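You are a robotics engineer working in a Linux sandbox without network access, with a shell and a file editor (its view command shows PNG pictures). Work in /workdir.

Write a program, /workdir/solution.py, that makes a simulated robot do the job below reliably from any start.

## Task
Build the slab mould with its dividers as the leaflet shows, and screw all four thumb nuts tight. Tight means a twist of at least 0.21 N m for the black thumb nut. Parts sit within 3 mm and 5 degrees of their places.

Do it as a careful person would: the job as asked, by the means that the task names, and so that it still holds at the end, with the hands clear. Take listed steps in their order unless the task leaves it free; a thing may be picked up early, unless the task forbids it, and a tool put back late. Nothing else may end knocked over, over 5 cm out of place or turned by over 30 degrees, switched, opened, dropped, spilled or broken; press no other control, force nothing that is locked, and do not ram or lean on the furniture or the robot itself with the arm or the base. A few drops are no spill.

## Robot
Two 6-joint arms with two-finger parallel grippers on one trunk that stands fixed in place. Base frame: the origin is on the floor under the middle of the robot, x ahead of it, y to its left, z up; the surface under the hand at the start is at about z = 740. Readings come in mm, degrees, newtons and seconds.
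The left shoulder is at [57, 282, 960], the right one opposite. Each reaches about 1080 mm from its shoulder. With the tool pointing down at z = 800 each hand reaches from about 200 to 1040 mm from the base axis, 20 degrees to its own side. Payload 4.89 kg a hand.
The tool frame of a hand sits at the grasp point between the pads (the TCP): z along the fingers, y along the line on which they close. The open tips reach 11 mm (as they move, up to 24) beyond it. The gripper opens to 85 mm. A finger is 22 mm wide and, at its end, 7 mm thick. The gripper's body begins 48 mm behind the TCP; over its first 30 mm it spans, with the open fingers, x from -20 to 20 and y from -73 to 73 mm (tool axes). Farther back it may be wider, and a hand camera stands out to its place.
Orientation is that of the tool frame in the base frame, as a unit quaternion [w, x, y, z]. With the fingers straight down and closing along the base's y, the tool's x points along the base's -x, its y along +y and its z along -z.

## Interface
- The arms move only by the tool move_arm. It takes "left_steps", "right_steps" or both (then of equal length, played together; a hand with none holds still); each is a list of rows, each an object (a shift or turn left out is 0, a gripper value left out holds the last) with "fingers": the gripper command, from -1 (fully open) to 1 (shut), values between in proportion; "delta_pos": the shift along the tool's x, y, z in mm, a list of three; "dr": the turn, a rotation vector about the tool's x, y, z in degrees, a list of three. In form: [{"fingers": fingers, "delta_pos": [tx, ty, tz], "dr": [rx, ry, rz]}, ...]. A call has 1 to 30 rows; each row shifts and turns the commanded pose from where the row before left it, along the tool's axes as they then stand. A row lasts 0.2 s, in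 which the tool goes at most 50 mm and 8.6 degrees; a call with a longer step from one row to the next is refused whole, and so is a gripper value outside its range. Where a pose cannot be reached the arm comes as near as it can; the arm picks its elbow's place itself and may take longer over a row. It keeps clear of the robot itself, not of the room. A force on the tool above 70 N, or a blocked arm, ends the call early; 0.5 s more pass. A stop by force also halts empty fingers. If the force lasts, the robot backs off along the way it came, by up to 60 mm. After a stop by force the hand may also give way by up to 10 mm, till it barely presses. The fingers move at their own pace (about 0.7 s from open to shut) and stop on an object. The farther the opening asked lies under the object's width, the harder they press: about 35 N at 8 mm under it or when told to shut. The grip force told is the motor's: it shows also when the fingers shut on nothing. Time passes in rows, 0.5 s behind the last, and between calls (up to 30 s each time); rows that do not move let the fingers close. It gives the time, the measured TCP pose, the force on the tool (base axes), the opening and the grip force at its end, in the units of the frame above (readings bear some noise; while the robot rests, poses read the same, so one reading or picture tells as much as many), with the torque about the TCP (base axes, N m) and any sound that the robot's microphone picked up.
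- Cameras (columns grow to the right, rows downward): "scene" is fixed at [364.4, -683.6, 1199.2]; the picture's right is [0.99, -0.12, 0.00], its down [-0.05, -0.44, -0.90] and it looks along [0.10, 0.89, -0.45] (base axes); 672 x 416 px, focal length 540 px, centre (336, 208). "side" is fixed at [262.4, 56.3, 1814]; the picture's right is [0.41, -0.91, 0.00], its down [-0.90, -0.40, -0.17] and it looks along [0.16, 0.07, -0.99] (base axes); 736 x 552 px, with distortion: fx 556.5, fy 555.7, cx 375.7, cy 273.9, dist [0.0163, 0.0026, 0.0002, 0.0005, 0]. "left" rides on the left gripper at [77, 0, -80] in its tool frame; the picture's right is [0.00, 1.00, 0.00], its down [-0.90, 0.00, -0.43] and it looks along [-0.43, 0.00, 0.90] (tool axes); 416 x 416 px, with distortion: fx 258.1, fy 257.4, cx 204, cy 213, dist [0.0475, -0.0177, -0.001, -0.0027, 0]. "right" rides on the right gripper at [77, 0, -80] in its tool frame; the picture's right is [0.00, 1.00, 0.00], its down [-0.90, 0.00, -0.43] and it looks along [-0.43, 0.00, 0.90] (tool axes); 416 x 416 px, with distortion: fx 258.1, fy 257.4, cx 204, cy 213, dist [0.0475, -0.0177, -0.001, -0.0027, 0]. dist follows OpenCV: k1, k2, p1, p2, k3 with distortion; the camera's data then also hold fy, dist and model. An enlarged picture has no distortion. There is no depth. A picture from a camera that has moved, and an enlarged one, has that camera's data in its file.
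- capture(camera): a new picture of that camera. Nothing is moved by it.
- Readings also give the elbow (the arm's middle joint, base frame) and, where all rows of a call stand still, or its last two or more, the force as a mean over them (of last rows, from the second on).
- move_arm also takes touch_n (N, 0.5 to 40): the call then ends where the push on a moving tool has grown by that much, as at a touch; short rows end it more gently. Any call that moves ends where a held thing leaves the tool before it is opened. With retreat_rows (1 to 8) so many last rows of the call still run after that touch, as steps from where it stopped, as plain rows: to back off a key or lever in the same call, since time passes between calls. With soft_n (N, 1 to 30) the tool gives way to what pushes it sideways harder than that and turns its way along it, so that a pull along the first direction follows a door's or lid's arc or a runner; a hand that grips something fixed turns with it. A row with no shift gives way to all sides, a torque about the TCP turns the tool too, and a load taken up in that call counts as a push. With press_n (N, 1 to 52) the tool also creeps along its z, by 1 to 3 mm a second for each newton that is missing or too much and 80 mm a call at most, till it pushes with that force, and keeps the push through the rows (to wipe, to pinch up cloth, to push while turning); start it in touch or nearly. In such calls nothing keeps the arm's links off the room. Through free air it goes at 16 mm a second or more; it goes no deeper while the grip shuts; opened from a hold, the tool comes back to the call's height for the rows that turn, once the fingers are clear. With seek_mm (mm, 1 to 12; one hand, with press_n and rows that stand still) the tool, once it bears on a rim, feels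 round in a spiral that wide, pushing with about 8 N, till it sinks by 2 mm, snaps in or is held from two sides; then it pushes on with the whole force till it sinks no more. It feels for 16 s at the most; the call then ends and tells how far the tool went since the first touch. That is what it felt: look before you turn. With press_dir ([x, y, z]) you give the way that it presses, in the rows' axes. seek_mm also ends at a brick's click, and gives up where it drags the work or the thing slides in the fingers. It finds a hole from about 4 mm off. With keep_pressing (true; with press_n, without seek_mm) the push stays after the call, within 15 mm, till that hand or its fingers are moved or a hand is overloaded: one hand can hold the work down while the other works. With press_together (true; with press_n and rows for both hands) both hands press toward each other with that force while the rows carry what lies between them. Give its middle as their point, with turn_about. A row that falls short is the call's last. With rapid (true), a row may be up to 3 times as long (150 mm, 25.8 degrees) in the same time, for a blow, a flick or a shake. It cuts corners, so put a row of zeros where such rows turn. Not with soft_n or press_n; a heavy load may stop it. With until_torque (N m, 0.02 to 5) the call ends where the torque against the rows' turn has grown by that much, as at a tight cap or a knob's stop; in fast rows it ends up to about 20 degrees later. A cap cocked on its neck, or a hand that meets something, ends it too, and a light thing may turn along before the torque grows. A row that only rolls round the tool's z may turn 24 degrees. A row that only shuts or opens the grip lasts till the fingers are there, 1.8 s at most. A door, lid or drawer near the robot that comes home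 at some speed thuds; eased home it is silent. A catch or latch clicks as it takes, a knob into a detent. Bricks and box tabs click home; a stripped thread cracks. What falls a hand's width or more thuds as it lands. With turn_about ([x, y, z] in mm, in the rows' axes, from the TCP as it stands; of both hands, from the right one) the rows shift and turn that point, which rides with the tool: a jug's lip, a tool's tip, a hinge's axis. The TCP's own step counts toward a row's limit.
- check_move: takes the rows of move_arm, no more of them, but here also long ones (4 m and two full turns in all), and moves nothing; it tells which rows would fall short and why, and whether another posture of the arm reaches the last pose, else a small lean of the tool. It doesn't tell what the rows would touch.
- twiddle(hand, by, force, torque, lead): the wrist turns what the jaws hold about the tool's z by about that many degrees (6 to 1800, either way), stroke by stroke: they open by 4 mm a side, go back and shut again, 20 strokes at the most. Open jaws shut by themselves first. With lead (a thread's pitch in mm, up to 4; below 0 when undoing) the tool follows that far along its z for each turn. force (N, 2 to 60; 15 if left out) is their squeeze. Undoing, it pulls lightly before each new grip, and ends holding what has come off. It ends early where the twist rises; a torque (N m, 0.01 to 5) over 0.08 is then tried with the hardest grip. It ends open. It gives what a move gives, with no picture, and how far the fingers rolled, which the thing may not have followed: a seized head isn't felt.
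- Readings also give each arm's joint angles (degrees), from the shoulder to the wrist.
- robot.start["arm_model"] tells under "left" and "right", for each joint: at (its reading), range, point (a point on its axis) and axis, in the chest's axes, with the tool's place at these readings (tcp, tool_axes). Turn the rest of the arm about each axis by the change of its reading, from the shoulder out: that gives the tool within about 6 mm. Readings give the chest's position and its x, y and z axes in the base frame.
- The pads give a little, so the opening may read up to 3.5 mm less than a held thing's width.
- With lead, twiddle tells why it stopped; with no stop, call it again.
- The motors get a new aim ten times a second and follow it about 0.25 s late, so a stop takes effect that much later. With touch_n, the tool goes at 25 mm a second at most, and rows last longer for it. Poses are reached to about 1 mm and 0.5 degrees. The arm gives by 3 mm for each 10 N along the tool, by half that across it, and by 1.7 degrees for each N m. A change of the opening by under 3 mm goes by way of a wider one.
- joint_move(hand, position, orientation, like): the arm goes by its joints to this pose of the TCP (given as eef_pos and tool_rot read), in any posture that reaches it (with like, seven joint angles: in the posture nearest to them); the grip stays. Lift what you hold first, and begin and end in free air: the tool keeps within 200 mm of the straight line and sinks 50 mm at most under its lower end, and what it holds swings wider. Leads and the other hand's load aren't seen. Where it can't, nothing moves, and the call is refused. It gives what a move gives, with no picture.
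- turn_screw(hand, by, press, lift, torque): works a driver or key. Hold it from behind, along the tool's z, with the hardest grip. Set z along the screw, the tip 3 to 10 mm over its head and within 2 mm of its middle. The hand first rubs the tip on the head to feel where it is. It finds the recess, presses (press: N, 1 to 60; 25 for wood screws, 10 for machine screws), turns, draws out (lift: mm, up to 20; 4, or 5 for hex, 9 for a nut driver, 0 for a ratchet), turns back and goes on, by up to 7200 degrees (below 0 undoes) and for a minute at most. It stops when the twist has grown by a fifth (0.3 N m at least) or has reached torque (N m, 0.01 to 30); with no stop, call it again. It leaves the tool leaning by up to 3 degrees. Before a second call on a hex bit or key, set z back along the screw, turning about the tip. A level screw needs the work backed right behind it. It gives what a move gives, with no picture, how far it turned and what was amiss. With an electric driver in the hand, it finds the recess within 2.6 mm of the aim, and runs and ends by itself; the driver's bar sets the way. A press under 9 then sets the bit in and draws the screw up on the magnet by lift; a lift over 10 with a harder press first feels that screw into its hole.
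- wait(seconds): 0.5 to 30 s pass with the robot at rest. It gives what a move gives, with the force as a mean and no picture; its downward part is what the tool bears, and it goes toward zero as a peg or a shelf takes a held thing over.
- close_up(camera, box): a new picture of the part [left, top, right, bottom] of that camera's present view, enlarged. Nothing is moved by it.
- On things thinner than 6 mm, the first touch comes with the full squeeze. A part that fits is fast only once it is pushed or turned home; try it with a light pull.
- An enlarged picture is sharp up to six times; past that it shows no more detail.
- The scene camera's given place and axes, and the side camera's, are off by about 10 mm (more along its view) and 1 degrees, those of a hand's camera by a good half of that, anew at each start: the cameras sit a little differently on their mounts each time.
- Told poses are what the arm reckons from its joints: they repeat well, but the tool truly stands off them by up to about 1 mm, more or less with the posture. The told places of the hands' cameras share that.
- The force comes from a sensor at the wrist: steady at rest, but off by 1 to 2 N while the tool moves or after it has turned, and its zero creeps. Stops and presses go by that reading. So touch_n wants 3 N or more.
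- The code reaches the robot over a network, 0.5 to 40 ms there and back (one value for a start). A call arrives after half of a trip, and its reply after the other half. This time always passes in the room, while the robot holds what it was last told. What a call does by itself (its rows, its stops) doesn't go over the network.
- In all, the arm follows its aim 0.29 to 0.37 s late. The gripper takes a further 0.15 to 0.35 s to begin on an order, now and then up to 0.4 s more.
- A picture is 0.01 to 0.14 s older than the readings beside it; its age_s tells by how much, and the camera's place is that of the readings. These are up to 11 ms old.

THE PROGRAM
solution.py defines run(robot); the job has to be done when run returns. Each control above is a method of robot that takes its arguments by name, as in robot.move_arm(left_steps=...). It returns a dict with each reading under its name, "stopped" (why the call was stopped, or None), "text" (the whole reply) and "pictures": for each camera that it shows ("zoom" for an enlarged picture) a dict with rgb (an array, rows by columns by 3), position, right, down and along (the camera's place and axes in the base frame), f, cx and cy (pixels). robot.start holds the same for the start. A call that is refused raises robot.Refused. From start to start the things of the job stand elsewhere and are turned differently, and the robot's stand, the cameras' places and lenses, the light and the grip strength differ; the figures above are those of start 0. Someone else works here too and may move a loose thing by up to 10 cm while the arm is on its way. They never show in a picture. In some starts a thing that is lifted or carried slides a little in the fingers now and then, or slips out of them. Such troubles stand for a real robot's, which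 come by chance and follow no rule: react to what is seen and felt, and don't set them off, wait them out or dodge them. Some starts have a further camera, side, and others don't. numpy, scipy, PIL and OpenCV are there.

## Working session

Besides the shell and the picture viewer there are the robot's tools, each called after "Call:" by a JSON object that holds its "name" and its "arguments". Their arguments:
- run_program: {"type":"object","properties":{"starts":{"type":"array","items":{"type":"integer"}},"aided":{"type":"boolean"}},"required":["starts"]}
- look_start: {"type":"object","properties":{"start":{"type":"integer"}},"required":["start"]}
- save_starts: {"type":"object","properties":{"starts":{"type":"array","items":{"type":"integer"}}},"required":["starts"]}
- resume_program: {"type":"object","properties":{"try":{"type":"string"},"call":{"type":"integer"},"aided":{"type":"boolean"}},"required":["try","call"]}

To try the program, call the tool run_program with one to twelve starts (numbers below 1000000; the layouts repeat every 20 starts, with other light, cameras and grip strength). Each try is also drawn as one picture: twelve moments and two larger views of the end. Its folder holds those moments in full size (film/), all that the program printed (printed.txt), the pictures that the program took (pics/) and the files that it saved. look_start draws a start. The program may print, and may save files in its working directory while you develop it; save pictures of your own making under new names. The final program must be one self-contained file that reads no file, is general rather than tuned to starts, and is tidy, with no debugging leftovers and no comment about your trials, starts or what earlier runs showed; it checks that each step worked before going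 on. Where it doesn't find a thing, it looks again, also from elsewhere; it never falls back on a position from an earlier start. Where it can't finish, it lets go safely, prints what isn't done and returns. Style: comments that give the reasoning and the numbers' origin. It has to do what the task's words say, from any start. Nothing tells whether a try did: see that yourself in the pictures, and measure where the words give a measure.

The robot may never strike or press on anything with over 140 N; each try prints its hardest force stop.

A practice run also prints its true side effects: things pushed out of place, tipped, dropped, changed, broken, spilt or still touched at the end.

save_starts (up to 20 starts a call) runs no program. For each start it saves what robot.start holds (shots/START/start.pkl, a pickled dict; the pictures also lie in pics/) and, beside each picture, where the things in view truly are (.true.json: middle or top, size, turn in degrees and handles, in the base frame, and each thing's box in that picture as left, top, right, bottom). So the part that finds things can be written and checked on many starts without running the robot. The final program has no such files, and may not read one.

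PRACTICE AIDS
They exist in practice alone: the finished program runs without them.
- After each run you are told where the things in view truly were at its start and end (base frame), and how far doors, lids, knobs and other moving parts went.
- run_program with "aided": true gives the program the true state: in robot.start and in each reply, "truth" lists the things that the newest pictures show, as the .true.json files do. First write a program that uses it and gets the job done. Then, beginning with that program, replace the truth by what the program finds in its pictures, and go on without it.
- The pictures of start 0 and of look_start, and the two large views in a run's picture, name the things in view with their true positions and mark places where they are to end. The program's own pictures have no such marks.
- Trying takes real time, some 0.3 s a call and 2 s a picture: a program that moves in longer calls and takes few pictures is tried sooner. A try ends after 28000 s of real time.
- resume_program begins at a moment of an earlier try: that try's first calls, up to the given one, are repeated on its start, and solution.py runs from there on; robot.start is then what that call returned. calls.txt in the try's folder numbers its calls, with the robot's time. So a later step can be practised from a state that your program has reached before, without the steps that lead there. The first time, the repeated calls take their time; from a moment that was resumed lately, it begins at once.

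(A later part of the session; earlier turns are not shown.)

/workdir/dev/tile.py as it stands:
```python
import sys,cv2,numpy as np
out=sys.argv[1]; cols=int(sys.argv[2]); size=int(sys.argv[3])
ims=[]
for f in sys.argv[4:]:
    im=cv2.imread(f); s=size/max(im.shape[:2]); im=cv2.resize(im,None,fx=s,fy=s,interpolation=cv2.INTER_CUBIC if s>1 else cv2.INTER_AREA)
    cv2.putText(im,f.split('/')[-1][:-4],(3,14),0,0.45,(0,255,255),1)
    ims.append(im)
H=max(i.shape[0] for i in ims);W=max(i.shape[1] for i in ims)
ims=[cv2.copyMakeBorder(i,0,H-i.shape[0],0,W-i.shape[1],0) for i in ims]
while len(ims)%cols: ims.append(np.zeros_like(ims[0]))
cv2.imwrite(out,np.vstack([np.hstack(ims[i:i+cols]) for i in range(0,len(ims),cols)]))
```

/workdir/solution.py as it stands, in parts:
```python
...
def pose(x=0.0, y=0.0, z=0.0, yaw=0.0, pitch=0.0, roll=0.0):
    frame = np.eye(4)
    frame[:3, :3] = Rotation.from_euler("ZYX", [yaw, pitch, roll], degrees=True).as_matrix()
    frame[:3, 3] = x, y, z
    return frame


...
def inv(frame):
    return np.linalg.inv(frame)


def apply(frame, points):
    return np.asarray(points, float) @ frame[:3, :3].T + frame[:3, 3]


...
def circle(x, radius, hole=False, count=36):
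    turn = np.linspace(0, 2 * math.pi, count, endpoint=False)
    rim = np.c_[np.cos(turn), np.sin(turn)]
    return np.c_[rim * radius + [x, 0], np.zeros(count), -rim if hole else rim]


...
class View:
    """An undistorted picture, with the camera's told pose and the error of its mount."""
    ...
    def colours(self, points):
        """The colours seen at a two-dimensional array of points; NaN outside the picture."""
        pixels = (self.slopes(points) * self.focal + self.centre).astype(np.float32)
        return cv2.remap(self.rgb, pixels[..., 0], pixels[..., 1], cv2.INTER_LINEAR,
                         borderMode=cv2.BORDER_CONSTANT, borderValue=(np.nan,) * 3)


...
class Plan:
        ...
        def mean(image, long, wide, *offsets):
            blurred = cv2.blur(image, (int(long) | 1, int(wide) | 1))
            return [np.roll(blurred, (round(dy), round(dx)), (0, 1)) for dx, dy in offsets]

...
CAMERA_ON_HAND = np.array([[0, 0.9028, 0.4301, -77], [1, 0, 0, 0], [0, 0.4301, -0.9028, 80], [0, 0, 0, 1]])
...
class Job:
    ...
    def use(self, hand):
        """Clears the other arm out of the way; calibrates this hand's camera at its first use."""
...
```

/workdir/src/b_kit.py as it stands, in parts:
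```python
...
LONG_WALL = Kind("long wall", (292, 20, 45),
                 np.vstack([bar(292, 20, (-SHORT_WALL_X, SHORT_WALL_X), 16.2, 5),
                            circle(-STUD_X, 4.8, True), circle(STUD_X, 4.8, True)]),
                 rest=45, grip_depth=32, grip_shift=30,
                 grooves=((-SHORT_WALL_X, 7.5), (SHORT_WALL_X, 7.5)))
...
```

Call:
{"name": "run_program", "arguments": {"starts": [0,2]}}

```text
start 0: the program ran to its end; ended at 165 s after 161 calls; force stops 0; side effects: slab side is still touched; picture: runs/009_start0/film.png
truly, at the start (base frame, mm): mould base middle [525.0, 164.0, 782.0], turned -91.0 degrees; long mould wall middle [553.0, 572.0, 762.0], turned 15.0 degrees; short mould wall middle [438.0, 408.0, 762.0], turned -94.0 degrees; long divider middle [478.0, -209.0, 783.0], turned 0.0 degrees; dark batten middle [355.0, 190.0, 747.0], turned 1.0 degrees; long mould wall middle [437.0, 464.0, 762.0], turned 0.0 degrees; short mould wall middle [477.0, 352.0, 762.0], turned 96.0 degrees; long divider middle [478.0, -245.0, 783.0], turned 0.0 degrees; dark batten middle [295.0, 257.0, 747.0], turned 179.0 degrees; short divider middle [478.0, -65.0, 783.0], turned 0.0 degrees; short divider middle [478.0, -101.0, 783.0], turned 0.0 degrees; short divider middle [478.0, -137.0, 783.0], turned 0.0 degrees; short divider middle [478.0, -173.0, 783.0], turned 0.0 degrees; black thumb nut middle [640.0, -114.0, 749.0], turned -38.0 degrees; black thumb nut middle [306.0, 79.0, 749.0], turned -176.0 degrees; black thumb nut middle [337.0, -116.0, 749.0], turned -6.0 degrees
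truly, at the end (base frame, mm): mould base middle [525.0, 164.0, 782.0], turned -91.0 degrees; long mould wall middle [613.0, 162.0, 844.0], turned 89.0 degrees; short mould wall middle [438.0, 408.0, 762.0], turned -94.0 degrees; long divider middle [478.0, -209.0, 783.0], turned 0.0 degrees; dark batten middle [355.0, 190.0, 747.0], turned 1.0 degrees; long mould wall middle [437.0, 464.0, 762.0], turned 0.0 degrees; short mould wall middle [477.0, 352.0, 762.0], turned 96.0 degrees; long divider middle [478.0, -245.0, 783.0], turned 0.0 degrees; dark batten middle [295.0, 257.0, 747.0], turned 179.0 degrees; short divider middle [478.0, -65.0, 783.0], turned 0.0 degrees; short divider middle [478.0, -101.0, 783.0], turned 0.0 degrees; short divider middle [478.0, -137.0, 783.0], turned 0.0 degrees; short divider middle [478.0, -173.0, 783.0], turned 0.0 degrees; black thumb nut middle [640.0, -114.0, 749.0], turned -38.0 degrees; black thumb nut middle [306.0, 79.0, 749.0], turned -176.0 degrees; black thumb nut middle [337.0, -116.0, 749.0], turned -6.0 degrees
524.63 164.70 757.76 | 88.64 0.00 0.00] 0.083
calib -80 0 230 [524.71 164.33 757.65 | 88.64 -0.18 0.14] along 1.00 across 1.00 | mount [2.00 6.05 2.24 | -0.30 -0.20 0.17] [524.62 164.69 757.76 | 88.63 0.00 0.00] 0.089
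#### saved at call 132 done 0 t 120.7
guesses long wall [(0.93, '[554.00 572.00 785.76 | 14.00 0.00 0.00]'), (0.83, '[438.00 462.00 785.76 | 0.00 0.00 0.00]')]
inspect long wall [554.00 572.00 785.76 | 14.00 0.00 0.00] -> [552.00 571.50 785.76 | 16.00 0.00 0.00]
  fits [551.82 571.79 785.76 | 15.46 0.00 0.00] along 0.50 across 1.00 [551.82 571.77 785.76 | -164.56 0.00 0.00] along 0.33 across 0.92
== far long wall left t 129.5
  hover [552.36 571.42 785.76 | 15.18 0.00 0.00] along 1.00 across 0.99 moved [0.43 -0.50 0.00 | -0.28 0.00 0.00]
  align 0 1.13 [-0.06 0.98 0.24 | 0.11 -0.03 0.23]
  align 1 0.69 [0.68 0.26 0.24 | -0.12 -0.03 0.23]
  align 2 0.81 [-0.57 0.60 0.34 | 0.22 -0.03 0.23]
  align 3 0.40 [0.46 0.22 -0.16 | -0.12 0.14 -0.21]
  gap 19.9 force [0.3 0.1 0.5]
  gripped [552.35 571.60 785.76 | 15.14 0.00 0.00] along 1.00 across 0.53 in hand [30.38 -0.37 8.74 | -0.03 -0.09 0.09]
  loose [30.24 0.32 6.65 | 0.12 -0.14 0.09]
  held change [-0.15 0.22 -0.54 | -0.08 -0.53 -0.00] 1.00 0.91 gap 19.9
  guide [609.37 29.67 824.76 | 88.63 0.00 0.00] along 0.89 across 0.78 off [-0.96 1.05 0.00 | -0.00 0.00 0.00]
  guide [615.26 293.01 824.76 | 88.63 0.00 0.00] along 0.78 across 0.56 off [-1.55 1.45 0.00 | -0.00 0.00 0.00]
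  span -0.59 turn 0.09
  held change [0.19 0.51 -0.62 | -0.05 -0.97 0.00] 1.00 0.86 gap 19.9
  align 0 0.45 [-0.37 0.19 1.12 | 0.12 -0.01 -0.15]
  align 1 0.82 [-0.67 0.28 1.32 | -0.21 0.23 -0.07]
  align 2 0.76 [0.14 -0.00 0.32 | 0.28 -0.18 -0.15]
  align 3 0.57 [0.04 -0.00 0.32 | 0.12 -0.01 0.34]
  align 4 0.19 [-0.06 -0.01 0.42 | -0.05 0.15 0.17]
stopped: stopped in row 9 (left hand): the force on the tool changed by as much as was asked; the commanded pose now lies on the row's line, as far along as the tool got
  down True [-0.07 -0.41 66.52 | -0.21 0.55 -0.08] force [-0.9  3.4 -3.6]
  held change [0.07 -0.62 3.75 | -0.73 -3.03 0.02] 1.00 0.96 gap 19.9
Traceback (most recent call last):
  File "solution.py", line 1137, in run
    job.work()
    ~~~~~~~~^^
  File "solution.py", line 1069, in work
    self.place_one(seats)
    ~~~~~~~~~~~~~~^^^^^^^
  File "solution.py", line 1128, in _wrapped
    return _place_one(self, *a)
  File "solution.py", line 1057, in place_one
    raise Trouble("not in")
<run_path>.Trouble: not in

start 2: the program ran to its end; ended at 210 s after 192 calls; force stops 0; side effects: slab side is still touched; picture: runs/009_start2/film.png
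truly, at the start (base frame, mm): mould base middle [633.0, 91.0, 782.0], turned -99.0 degrees; long mould wall middle [697.0, 396.0, 762.0], turned 179.0 degrees; short mould wall middle [612.0, 304.0, 762.0], turned -86.0 degrees; long divider middle [648.0, -265.0, 783.0], turned -7.0 degrees; dark batten middle [469.0, 195.0, 747.0], turned -4.0 degrees; long mould wall middle [712.0, 520.0, 762.0], turned -9.0 degrees; short mould wall middle [465.0, 449.0, 762.0], turned 160.0 degrees; long divider middle [644.0, -301.0, 783.0], turned -7.0 degrees; dark batten middle [411.0, 236.0, 747.0], turned 179.0 degrees; short divider middle [665.0, -122.0, 783.0], turned -7.0 degrees; short divider middle [661.0, -158.0, 783.0], turned -7.0 degrees; short divider middle [657.0, -194.0, 783.0], turned -7.0 degrees; short divider middle [653.0, -229.0, 783.0], turned -7.0 degrees; black thumb nut middle [450.0, -150.0, 749.0], turned 72.0 degrees; black thumb nut middle [426.0, -88.0, 749.0], turned -149.0 degrees; black thumb nut middle [428.0, -7.0, 749.0], turned 115.0 degrees
truly, at the end (base frame, mm): mould base middle [633.0, 91.0, 782.0], turned -99.0 degrees; long mould wall middle [548.0, 104.0, 844.0], turned -100.0 degrees; short mould wall middle [612.0, 304.0, 762.0], turned -86.0 degrees; long divider middle [648.0, -265.0, 783.0], turned -7.0 degrees; dark batten middle [469.0, 195.0, 747.0], turned -4.0 degrees; long mould wall middle [721.0, 77.0, 779.0], turned 81.0 degrees; short mould wall middle [465.0, 449.0, 762.0], turned 160.0 degrees; long divider middle [644.0, -301.0, 783.0], turned -7.0 degrees; dark batten middle [411.0, 236.0, 747.0], turned 179.0 degrees; short divider middle [665.0, -122.0, 783.0], turned -7.0 degrees; short divider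 middle [661.0, -158.0, 783.0], turned -7.0 degrees; short divider middle [657.0, -194.0, 783.0], turned -7.0 degrees; short divider middle [653.0, -229.0, 783.0], turned -7.0 degrees; black thumb nut middle [450.0, -150.0, 749.0], turned 72.0 degrees; black thumb nut middle [426.0, -88.0, 749.0], turned -149.0 degrees; black thumb nut middle [428.0, -7.0, 749.0], turned 115.0 degrees
03 0.17 0.11] force [-1.7 -5.  -3. ]
stopped: stopped in row 5 (left hand): the force on the tool changed by as much as was asked; the commanded pose now lies on the row's line, as far along as the tool got
  down True [0.08 -0.36 1.42 | 0.03 0.01 0.12] force [-2.5 -5.2 -0.6]
  held change [0.50 0.19 -0.82 | 0.18 0.24 -0.00] 1.00 0.92 gap 20.0
  mould [632.53 91.37 758.65 | 80.93 0.00 0.00] along 0.84 across 0.50
  placed [1.36 -0.15 -1.98 | 0.34 0.00 0.00] 1.0 0.6755725190839694
#### saved at call 167 done 1 t 173.8
inspect long wall [696.00 398.00 786.65 | 0.00 0.00 0.00] -> [694.00 397.50 786.65 | 0.00 0.00 0.00]
  fits [697.97 397.07 786.65 | -0.81 0.00 0.00] along 0.35 across 0.91 [697.89 397.01 786.65 | 179.17 0.00 0.00] along 0.53 across 0.99
== near long wall left t 178.8
  hover [697.06 396.38 786.65 | 179.08 0.00 0.00] along 1.00 across 0.65 moved [0.82 0.64 0.00 | -0.09 0.00 0.00]
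  align 0 0.98 [0.93 0.55 -0.15 | 0.00 -0.11 0.12]
  align 1 0.07 [-0.16 -0.06 -0.25 | -0.11 -0.23 0.12]
  gap 20.0 force [-0.5  0.4  0.4]
  gripped [696.42 398.38 786.65 | -179.92 0.00 0.00] along 0.56 across 0.61 in hand [29.09 1.80 8.38 | -178.75 -0.25 0.11]
  loose [29.26 0.36 4.41 | -179.61 -0.50 0.11]
  held change [0.01 -0.07 0.24 | 0.01 0.15 0.00] 1.00 0.98 gap 20.0
  guide [525.32 -25.28 825.65 | 80.93 0.00 0.00] along 1.00 across 1.00 off [-0.10 -1.53 0.00 | 0.00 0.00 0.00]
  guide [565.53 234.65 825.65 | 80.93 0.00 0.00] along 1.00 across 1.00 off [-1.08 -0.24 0.00 | 0.00 0.00 0.00]
  span -0.98 turn 0.28
  held change [-0.20 -0.07 -0.20 | -0.13 0.45 0.01] 1.00 0.99 gap 20.0
  align 0 0.50 [0.22 0.67 -0.24 | -0.02 -0.02 -0.34]
  align 1 1.44 [0.20 0.77 -0.14 | -0.26 -0.05 0.24]
  align 2 0.99 [0.12 0.65 -0.04 | -0.10 0.11 0.22]
  align 3 0.50 [0.03 0.02 -0.23 | -0.10 0.14 -0.35]
stopped: stopped in row 9 (left hand): the force on the tool changed by as much as was asked; the commanded pose now lies on the row's line, as far along as the tool got
  down True [0.29 0.25 64.77 | -0.10 -0.09 -0.25] force [-1.7 -5.7 -3.4]
  held change [0.04 -0.17 -2.42 | -0.09 -0.18 -0.00] 1.00 1.00 gap 20.0
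Traceback (most recent call last):
  File "solution.py", line 1137, in run
    job.work()
    ~~~~~~~~^^
  File "solution.py", line 1069, in work
    self.place_one(seats)
    ~~~~~~~~~~~~~~^^^^^^^
  File "solution.py", line 1128, in _wrapped
    return _place_one(self, *a)
  File "solution.py", line 1057, in place_one
    raise Trouble("not in")
<run_path>.Trouble: not in
```

```bash
cd /workdir && cat runs/009_start2/printed.txt | cut -c1-200; ls runs/009_start0/pics | tail -24; ls runs/009_start2/pics/*.png | tail -22
```

```text
mould [632.12 89.84 757.00 | 81.18 0.00 0.00] along 1.00 across 1.00
mould [633.29 88.27 757.00 | 80.85 0.00 0.00] along 1.00 across 1.00
calib 0 0 400 [633.78 88.66 751.88 | 81.01 0.09 0.43] along 1.00 across 1.00 | mount [-0.01 -0.04 0.07 | 0.05 0.07 -0.43] [636.88 88.75 752.57 | 80.99 0.00 0.00] 0.017
calib 0 0 220 [636.55 88.79 752.46 | 81.01 -0.07 -0.07] along 1.00 across 1.00 | mount [0.28 -0.74 1.30 | -0.18 0.13 -0.34] [636.15 89.21 750.94 | 81.23 0.00 0.00] 0.023
calib 0 -20 240 [637.81 89.04 752.67 | 81.21 0.06 0.03] along 1.00 across 1.00 | mount [0.34 -1.97 -5.55 | -0.17 0.14 -0.34] [632.15 90.00 756.58 | 81.23 0.00 0.00] 0.027
calib 30 10 260 [633.22 89.99 756.57 | 81.24 0.01 0.08] along 1.00 across 1.00 | mount [2.37 -1.78 -5.56 | -0.19 0.14 -0.34] [632.64 91.95 756.67 | 81.25 0.00 0.00] 0.027
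calib 80 0 230 [632.20 91.63 756.64 | 81.25 -0.00 0.01] along 1.00 across 1.00 | mount [1.93 -2.02 -5.30 | -0.19 0.14 -0.36] [632.64 91.50 756.36 | 81.25 0.00 0.00] 0.033
calib 80 0 380 [633.17 91.70 756.32 | 81.26 -0.07 -0.06] along 1.00 across 1.00 | mount [1.81 -1.59 -5.44 | -0.18 0.20 -0.31] [632.72 91.78 756.59 | 81.26 0.00 0.00] 0.085
calib 0 14 260 [632.88 91.63 756.69 | 81.24 -0.10 0.07] along 1.00 across 1.00 | mount [1.82 -1.72 -5.29 | -0.20 0.20 -0.32] [632.72 91.75 756.42 | 81.28 0.00 0.00] 0.082
calib -80 0 380 [632.90 92.07 756.57 | 81.28 -0.16 -0.02] along 1.00 across 1.00 | mount [1.92 -1.68 -5.33 | -0.15 0.18 -0.34] [632.84 91.82 756.52 | 81.22 0.00 0.00] 0.081
calib -80 0 230 [632.97 91.59 756.47 | 81.21 -0.11 -0.01] along 1.00 across 1.00 | mount [1.78 -1.71 -5.34 | -0.15 0.20 -0.35] [632.85 91.79 756.51 | 81.22 0.00 0.00] 0.076
mould [631.98 82.44 756.51 | 81.08 0.00 0.00] along 1.00 across 1.00
calib 0 0 400 [631.91 82.38 754.43 | 80.85 0.45 -0.37] along 1.00 across 1.00 | mount [-0.00 -0.00 -0.00 | 0.19 0.41 0.37] [629.84 85.91 753.82 | 80.86 0.00 0.00] 0.016
calib 0 0 220 [629.79 86.10 753.55 | 80.88 0.05 0.05] along 1.00 across 1.00 | mount [29.22 0.87 4.67 | 0.10 0.48 0.41] [636.88 114.79 749.72 | 80.99 0.00 0.00] 0.028
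calib 0 -20 240 [639.81 114.32 750.53 | 80.98 -0.03 0.02] along 1.00 across 1.00 | mount [30.06 3.93 -3.48 | 0.08 0.47 0.40] [636.28 115.62 758.40 | 80.99 0.00 0.00] 0.026
calib 30 10 260 [623.78 114.24 758.42 | 80.99 0.16 0.10] along 1.00 across 1.00 | mount [5.33 4.25 -3.50 | 0.05 0.48 0.41] [632.74 91.14 758.56 | 81.03 0.00 0.00] 0.034
calib 80 0 230 [632.82 90.91 758.58 | 81.01 0.18 -0.10] along 1.00 across 1.00 | mount [5.14 4.44 -3.37 | 0.14 0.47 0.40] [633.04 90.99 758.54 | 80.94 0.00 0.00] 0.056
calib 80 0 380 [633.29 90.36 758.18 | 80.96 0.08 -0.05] along 1.00 across 1.00 | mount [4.56 4.27 -3.22 | 0.19 0.53 0.32] [633.41 90.83 758.50 | 80.91 0.00 0.00] 0.101
calib 0 14 260 [633.50 91.05 758.42 | 80.88 -0.05 -0.01] along 1.00 across 1.00 | mount [4.47 4.24 -3.14 | 0.31 0.51 0.31] [633.47 90.84 758.41 | 80.79 0.00 0.00] 0.092
calib -80 0 380 [632.83 91.58 758.07 | 80.83 -0.11 -0.14] along 1.00 across 1.00 | mount [4.62 3.82 -3.42 | 0.23 0.55 0.21] [633.39 91.19 758.63 | 80.88 0.00 0.00] 0.165
calib -80 0 230 [633.12 91.43 758.55 | 80.89 -0.04 -0.15] along 1.00 across 1.00 | mount [4.84 3.93 -3.44 | 0.22 0.53 0.23] [633.37 91.26 758.65 | 80.88 0.00 0.00] 0.152
#### saved at call 132 done 0 t 121.6
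guesses long wall [(0.84, '[710.00 520.00 786.65 | 170.00 0.00 0.00]'), (0.81, '[696.00 398.00 786.65 | 0.00 0.00 0.00]')]
inspect long wall [710.00 520.00 786.65 | 170.00 0.00 0.00] -> [714.00 519.50 786.65 | 170.00 0.00 0.00]
  fits [712.26 520.22 786.65 | 170.82 0.00 0.00] along 0.38 across 0.91 [711.98 520.30 786.65 | -9.17 0.00 0.00] along 0.72 across 0.99
== far long wall left t 130.8
  hover [711.11 520.38 786.65 | -9.08 0.00 0.00] along 1.00 across 1.00 moved [-0.87 -0.06 0.00 | 0.08 0.00 0.00]
  align 0 0.34 [-0.33 -0.37 1.55 | 0.02 0.03 0.34]
  gap 20.0 force [-0.4 -0.2  0.2]
  gripped [711.48 521.38 786.65 | -9.16 0.00 0.00] along 1.00 across 0.50 in hand [30.10 0.72 7.43 | -0.04 0.06 -0.29]
  loose [30.03 0.20 3.49 | -0.06 0.39 -0.29]
  held change [-0.12 0.09 0.45 | 0.10 -0.25 0.00] 1.00 0.94 gap 20.0
  guide [700.13 -52.10 825.65 | 80.88 0.00 0.00] along 1.00 across 0.78 off [1.04 0.37 0.00 | -0.00 0.00 0.00]
  guide [740.08 207.74 825.65 | 80.88 0.00 0.00] along 0.61 across 0.72 off [-0.07 2.10 0.00 | -0.00 0.00 0.00]
  span -1.11 turn 0.38
  held change [-0.02 0.30 -1.07 | 0.15 0.01 0.00] 0.65 0.92 gap 20.0
  align 0 0.83 [-0.23 -0.31 0.62 | 0.19 -0.18 -0.19]
  align 1 0.67 [-0.28 -0.02 0.62 | 0.19 -0.16 0.13]
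  align 2 0.50 [0.12 0.04 0.22 | 0.11 0.09 0.20]
  align 3 0.18 [-0.05 -0.19 0.22 | 0.03 0.17 0.11]
  down False [-0.11 -0.39 62.93 | 0.03 0.17 0.11] force [-1.5 -5.7 -2.6]
  down False [0.08 -0.35 2.82 | 0.03 0.17 0.11] force [-1.7 -5.  -3. ]
stopped: stopped in row 5 (left hand): the force on the tool changed by as much as was asked; the commanded pose now lies on the row's line, as far along as the tool got
  down True [0.08 -0.36 1.42 | 0.03 0.01 0.12] force [-2.5 -5.2 -0.6]
  held change [0.50 0.19 -0.82 | 0.18 0.24 -0.00] 1.00 0.92 gap 20.0
  mould [632.53 91.37 758.65 | 80.93 0.00 0.00] along 0.84 across 0.50
  placed [1.36 -0.15 -1.98 | 0.34 0.00 0.00] 1.0 0.6755725190839694
#### saved at call 167 done 1 t 173.8
inspect long wall [696.00 398.00 786.65 | 0.00 0.00 0.00] -> [694.00 397.50 786.65 | 0.00 0.00 0.00]
  fits [697.97 397.07 786.65 | -0.81 0.00 0.00] along 0.35 across 0.91 [697.89 397.01 786.65 | 179.17 0.00 0.00] along 0.53 across 0.99
== near long wall left t 178.8
  hover [697.06 396.38 786.65 | 179.08 0.00 0.00] along 1.00 across 0.65 moved [0.82 0.64 0.00 | -0.09 0.00 0.00]
  align 0 0.98 [0.93 0.55 -0.15 | 0.00 -0.11 0.12]
  align 1 0.07 [-0.16 -0.06 -0.25 | -0.11 -0.23 0.12]
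  gap 20.0 force [-0.5  0.4  0.4]
  gripped [696.42 398.38 786.65 | -179.92 0.00 0.00] along 0.56 across 0.61 in hand [29.09 1.80 8.38 | -178.75 -0.25 0.11]
  loose [29.26 0.36 4.41 | -179.61 -0.50 0.11]
  held change [0.01 -0.07 0.24 | 0.01 0.15 0.00] 1.00 0.98 gap 20.0
  guide [525.32 -25.28 825.65 | 80.93 0.00 0.00] along 1.00 across 1.00 off [-0.10 -1.53 0.00 | 0.00 0.00 0.00]
  guide [565.53 234.65 825.65 | 80.93 0.00 0.00] along 1.00 across 1.00 off [-1.08 -0.24 0.00 | 0.00 0.00 0.00]
  span -0.98 turn 0.28
  held change [-0.20 -0.07 -0.20 | -0.13 0.45 0.01] 1.00 0.99 gap 20.0
  align 0 0.50 [0.22 0.67 -0.24 | -0.02 -0.02 -0.34]
  align 1 1.44 [0.20 0.77 -0.14 | -0.26 -0.05 0.24]
  align 2 0.99 [0.12 0.65 -0.04 | -0.10 0.11 0.22]
  align 3 0.50 [0.03 0.02 -0.23 | -0.10 0.14 -0.35]
stopped: stopped in row 9 (left hand): the force on the tool changed by as much as was asked; the commanded pose now lies on the row's line, as far along as the tool got
  down True [0.29 0.25 64.77 | -0.10 -0.09 -0.25] force [-1.7 -5.7 -3.4]
  held change [0.04 -0.17 -2.42 | -0.09 -0.18 -0.00] 1.00 1.00 gap 20.0
Traceback (most recent call last):
  File "solution.py", line 1137, in run
    job.work()
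    ~~~~~~~~^^
  File "solution.py", line 1069, in work
    self.place_one(seats)
    ~~~~~~~~~~~~~~^^^^^^^
  File "solution.py", line 1128, in _wrapped
    return _place_one(self, *a)
  File "solution.py", line 1057, in place_one
    raise Trouble("not in")
<run_path>.Trouble: not in

147_zoom.json
147_zoom.png
150_zoom.json
150_zoom.png
154_zoom.json
154_zoom.png
155_zoom.json
155_zoom.png
156_zoom.json
156_zoom.png
158_zoom.json
158_zoom.png
166_zoom.json
166_zoom.png
170_zoom.json
170_zoom.png
172_zoom.json
172_zoom.png
175_zoom.json
175_zoom.png
176_zoom.json
176_zoom.png
184_zoom.json
184_zoom.png
runs/009_start2/pics/158_zoom.png
runs/009_start2/pics/163_zoom.png
runs/009_start2/pics/166_zoom.png
runs/009_start2/pics/169_zoom.png
runs/009_start2/pics/171_zoom.png
runs/009_start2/pics/172_zoom.png
runs/009_start2/pics/182_zoom.png
runs/009_start2/pics/186_zoom.png
runs/009_start2/pics/187_zoom.png
runs/009_start2/pics/188_zoom.png
runs/009_start2/pics/189_zoom.png
runs/009_start2/pics/190_zoom.png
runs/009_start2/pics/193_zoom.png
runs/009_start2/pics/194_zoom.png
runs/009_start2/pics/195_zoom.png
runs/009_start2/pics/197_zoom.png
runs/009_start2/pics/203_zoom.png
runs/009_start2/pics/206_zoom.png
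runs/009_start2/pics/208_zoom.png
runs/009_start2/pics/211_zoom.png
runs/009_start2/pics/212_zoom.png
runs/009_start2/pics/218_zoom.png
```

```bash
cd /workdir && P=runs/009_start2/pics; python3 dev/tile.py view/a.png 4 416 $P/{163,166,169,171,172,182,197,203,206,208,211,212}_zoom.png; python3 -c "
import cv2;print(cv2.imread('$P/163_zoom.png').shape)"
```

```text
(416, 416, 3)
```

View /workdir/view/a.png

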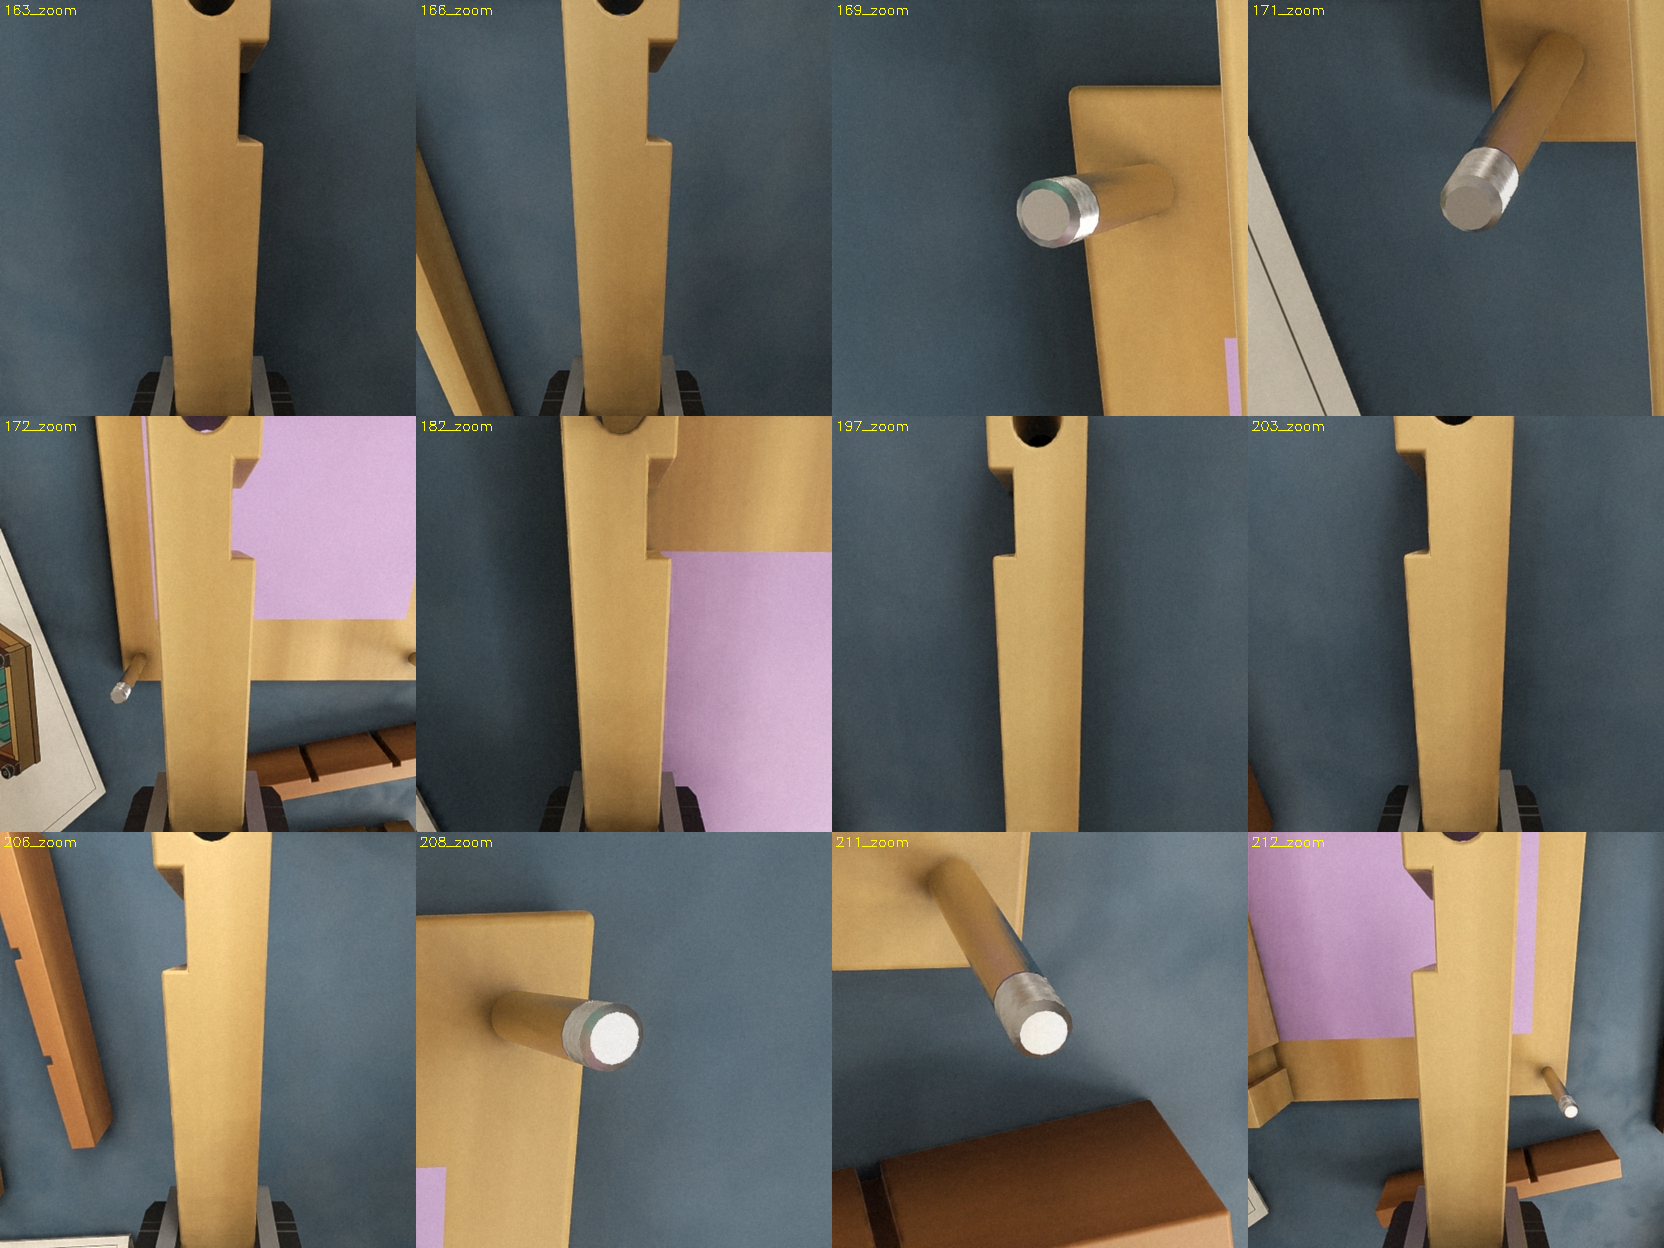

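```bash
cd /workdir && grep -n "calib" runs/009_start0/printed.txt | cut -c1-200 | sed -n '9p;18p'; cat > dev/off.py <<'E'
"""offline helpers"""
import json,pickle,glob,sys,os
exec(open('/workdir/solution.py').read().split('# ============ DEV harness')[0])
from PIL import Image
def pic(run,n,cam='zoom'):
    p=f'/workdir/runs/{run}/pics/{n:03d}_{cam}'
    d=json.load(open(p+'.json')); d['rgb']=np.array(Image.open(p+'.png').convert('RGB')); return d
def state(run,n=None):
    fs=sorted(glob.glob(f'/workdir/runs/{run}/state_*.pkl'),key=lambda f:int(f.split('_')[-1][:-4]))
    return pickle.load(open(fs[-1] if n is None else f'/workdir/runs/{run}/state_{n}.pkl','rb'))
def view(run,n,side,st=None):
    st=st or state(run); h=st['hands'][side]; return View(pic(run,n),h['mount'],h['gains'])
def rect(v,frame,x0,x1,y0,y1,cell):
    x,y=np.meshgrid(np.arange(x0,x1,cell),np.arange(y1,y0,-cell))
    return np.nan_to_num(v.colours(apply(frame,np.stack([x,y,0*x],-1)))).clip(0,255).astype('u1')[...,::-1].copy()
def draw(im,outline,x0,y1,cell,c=(0,0,255)):
    for p in outline: cv2.circle(im,(int(round((p[0]-x0)/cell)),int(round((y1-p[1])/cell))),1,c,-1)
    return im
E
cat runs/009_start2/pics/163_zoom.json; cat > /tmp/t.py <<'E'
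exec(open('/workdir/dev/off.py').read())
import matplotlib; matplotlib.use('Agg'); import matplotlib.pyplot as plt
fig,ax=plt.subplots(2,4,figsize=(18,8))
for a,n in zip(ax.flat,(163,166,172,182,203,206,212,218)):
    v=view('009_start2',n,'left'); hand=v.told@inv(CAMERA_ON_HAND)
    F=hand@pose(30,0,5.8)
    for x0 in (-100,-70):
        im=rect(v,F,x0,x0+8,-14,14,0.05).astype(float).mean(axis=1)
        for k,c in enumerate('bgr'): a.plot(np.arange(14,-14,-0.05)[:len(im)],im[:,k],c,lw=0.7)
    a.set_title(str(n)); a.grid(); a.set_xticks(range(-14,15,2))
plt.tight_layout(); plt.savefig('/workdir/view/a.png',dpi=90)
E
python3 /tmp/t.py
```

```text
11:calib -80 0 230 [524.16 163.70 756.69 | 88.71 -0.03 0.15] along 1.00 across 1.00 | mount [-6.23 0.74 9.01 | -0.29 0.20 -0.34] [523.83 163.77 756.69 | 88.72 0.00 0.00] 0.060
21:calib -80 0 230 [524.71 164.33 757.65 | 88.64 -0.18 0.14] along 1.00 across 1.00 | mount [2.00 6.05 2.24 | -0.30 -0.20 0.17] [524.62 164.69 757.76 | 88.63 0.00 0.00] 0.089
{"position": [605.5, 537.3, 859.1], "right": [0.1586, 0.9873, 0.005], "down": [0.8906, -0.1452, 0.431], "along": [0.4262, -0.0638, -0.9023], "f": 377.4, "cx": 220.3, "cy": 304.5, "age_s": 0.029}Traceback (most recent call last):
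  File "/tmp/t.py", line 2, in <module>
    import matplotlib; matplotlib.use('Agg'); import matplotlib.pyplot as plt
    ^^^^^^^^^^^^^^^^^
ModuleNotFoundError: No module named 'matplotlib'
```

View /workdir/view/a.png

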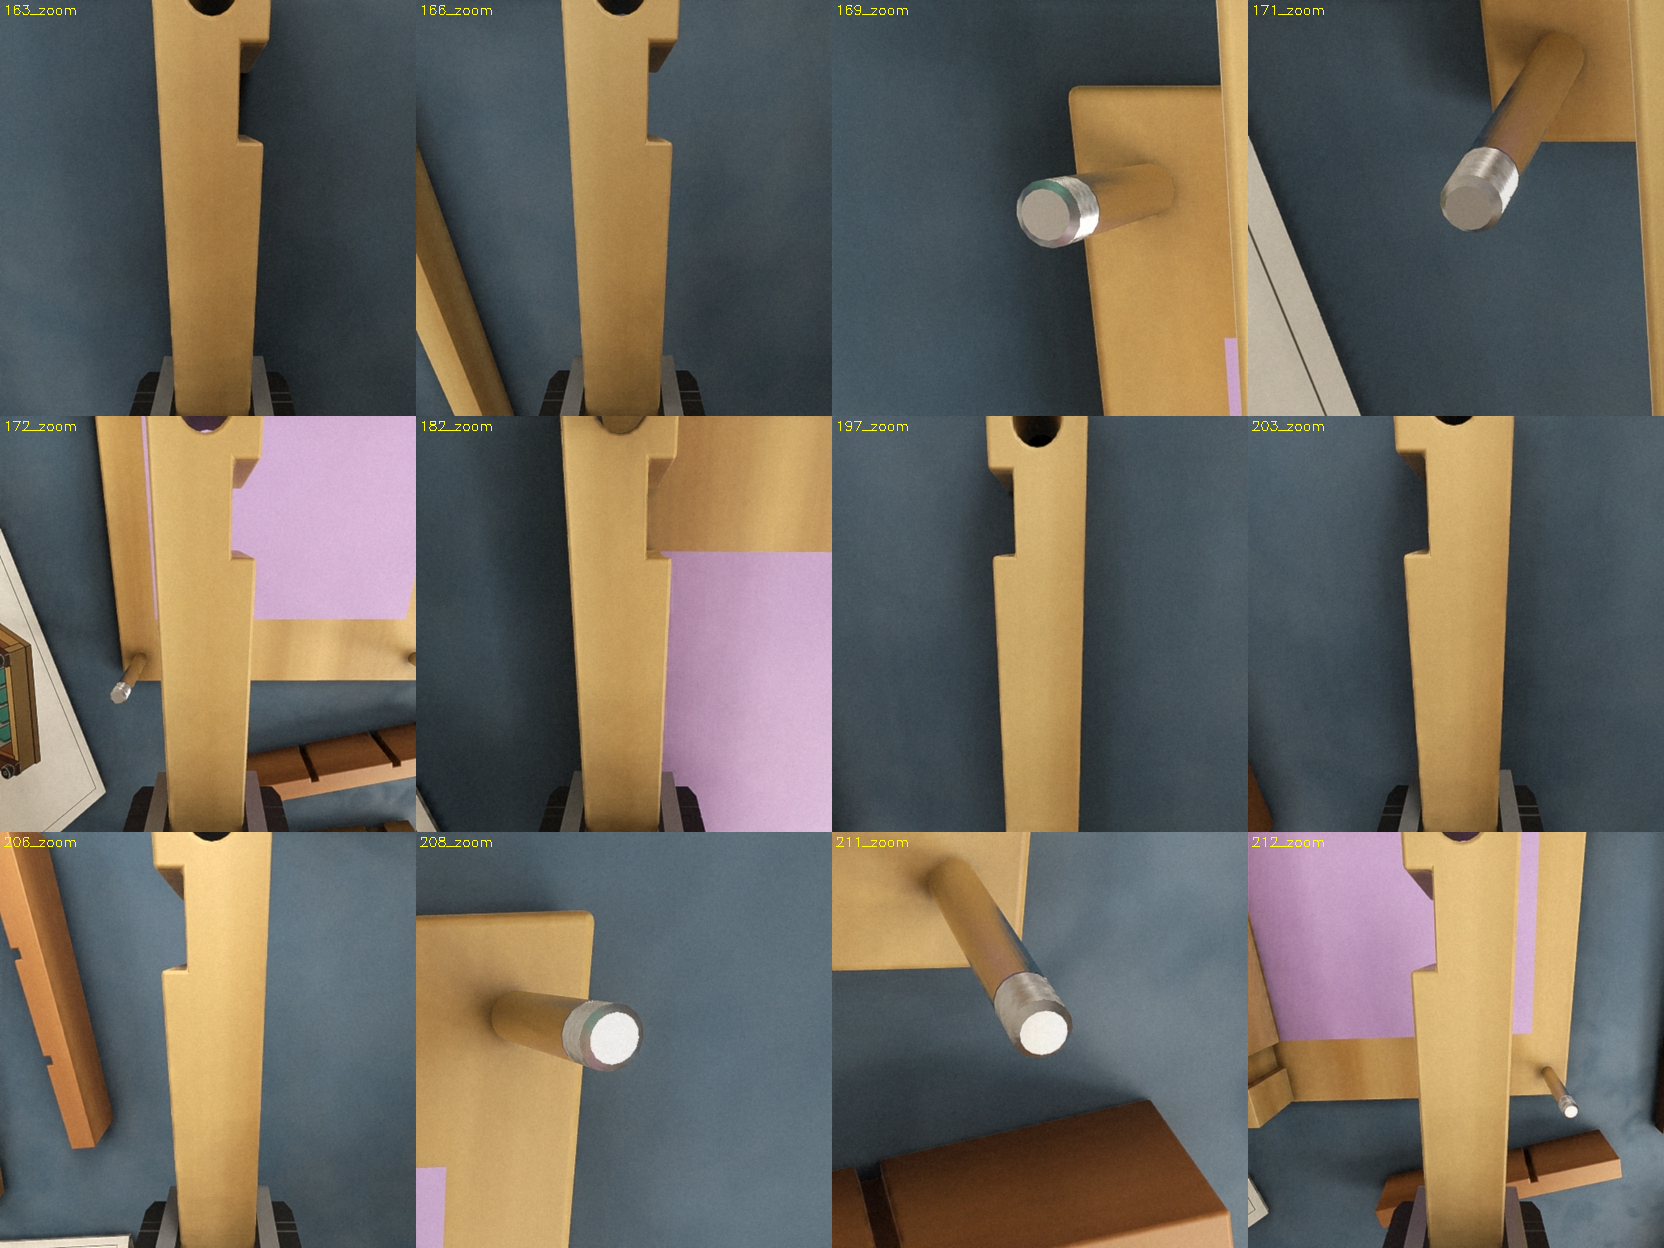

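```bash
cd /workdir && cat > /tmp/t.py <<'E'
exec(open('/workdir/dev/off.py').read())
ims=[]
for n in (163,166,172,182,206,212):
    v=view('009_start2',n,'left'); hand=v.told@inv(CAMERA_ON_HAND)
    F=hand@pose(30,0,5.8,0 if n<200 else 180)
    x0,x1=(-140,-60) if n<200 else (60,140)
    im=rect(v,F,x0,x1,-13,13,0.1); ims.append(draw(im,LONG_WALL.outline,x0,13,0.1))
cv2.imwrite('/workdir/view/a.png',np.hstack([np.vstack(ims[:3]),np.vstack(ims[3:])]))
E
python3 /tmp/t.py
```

```text
(no output)
```

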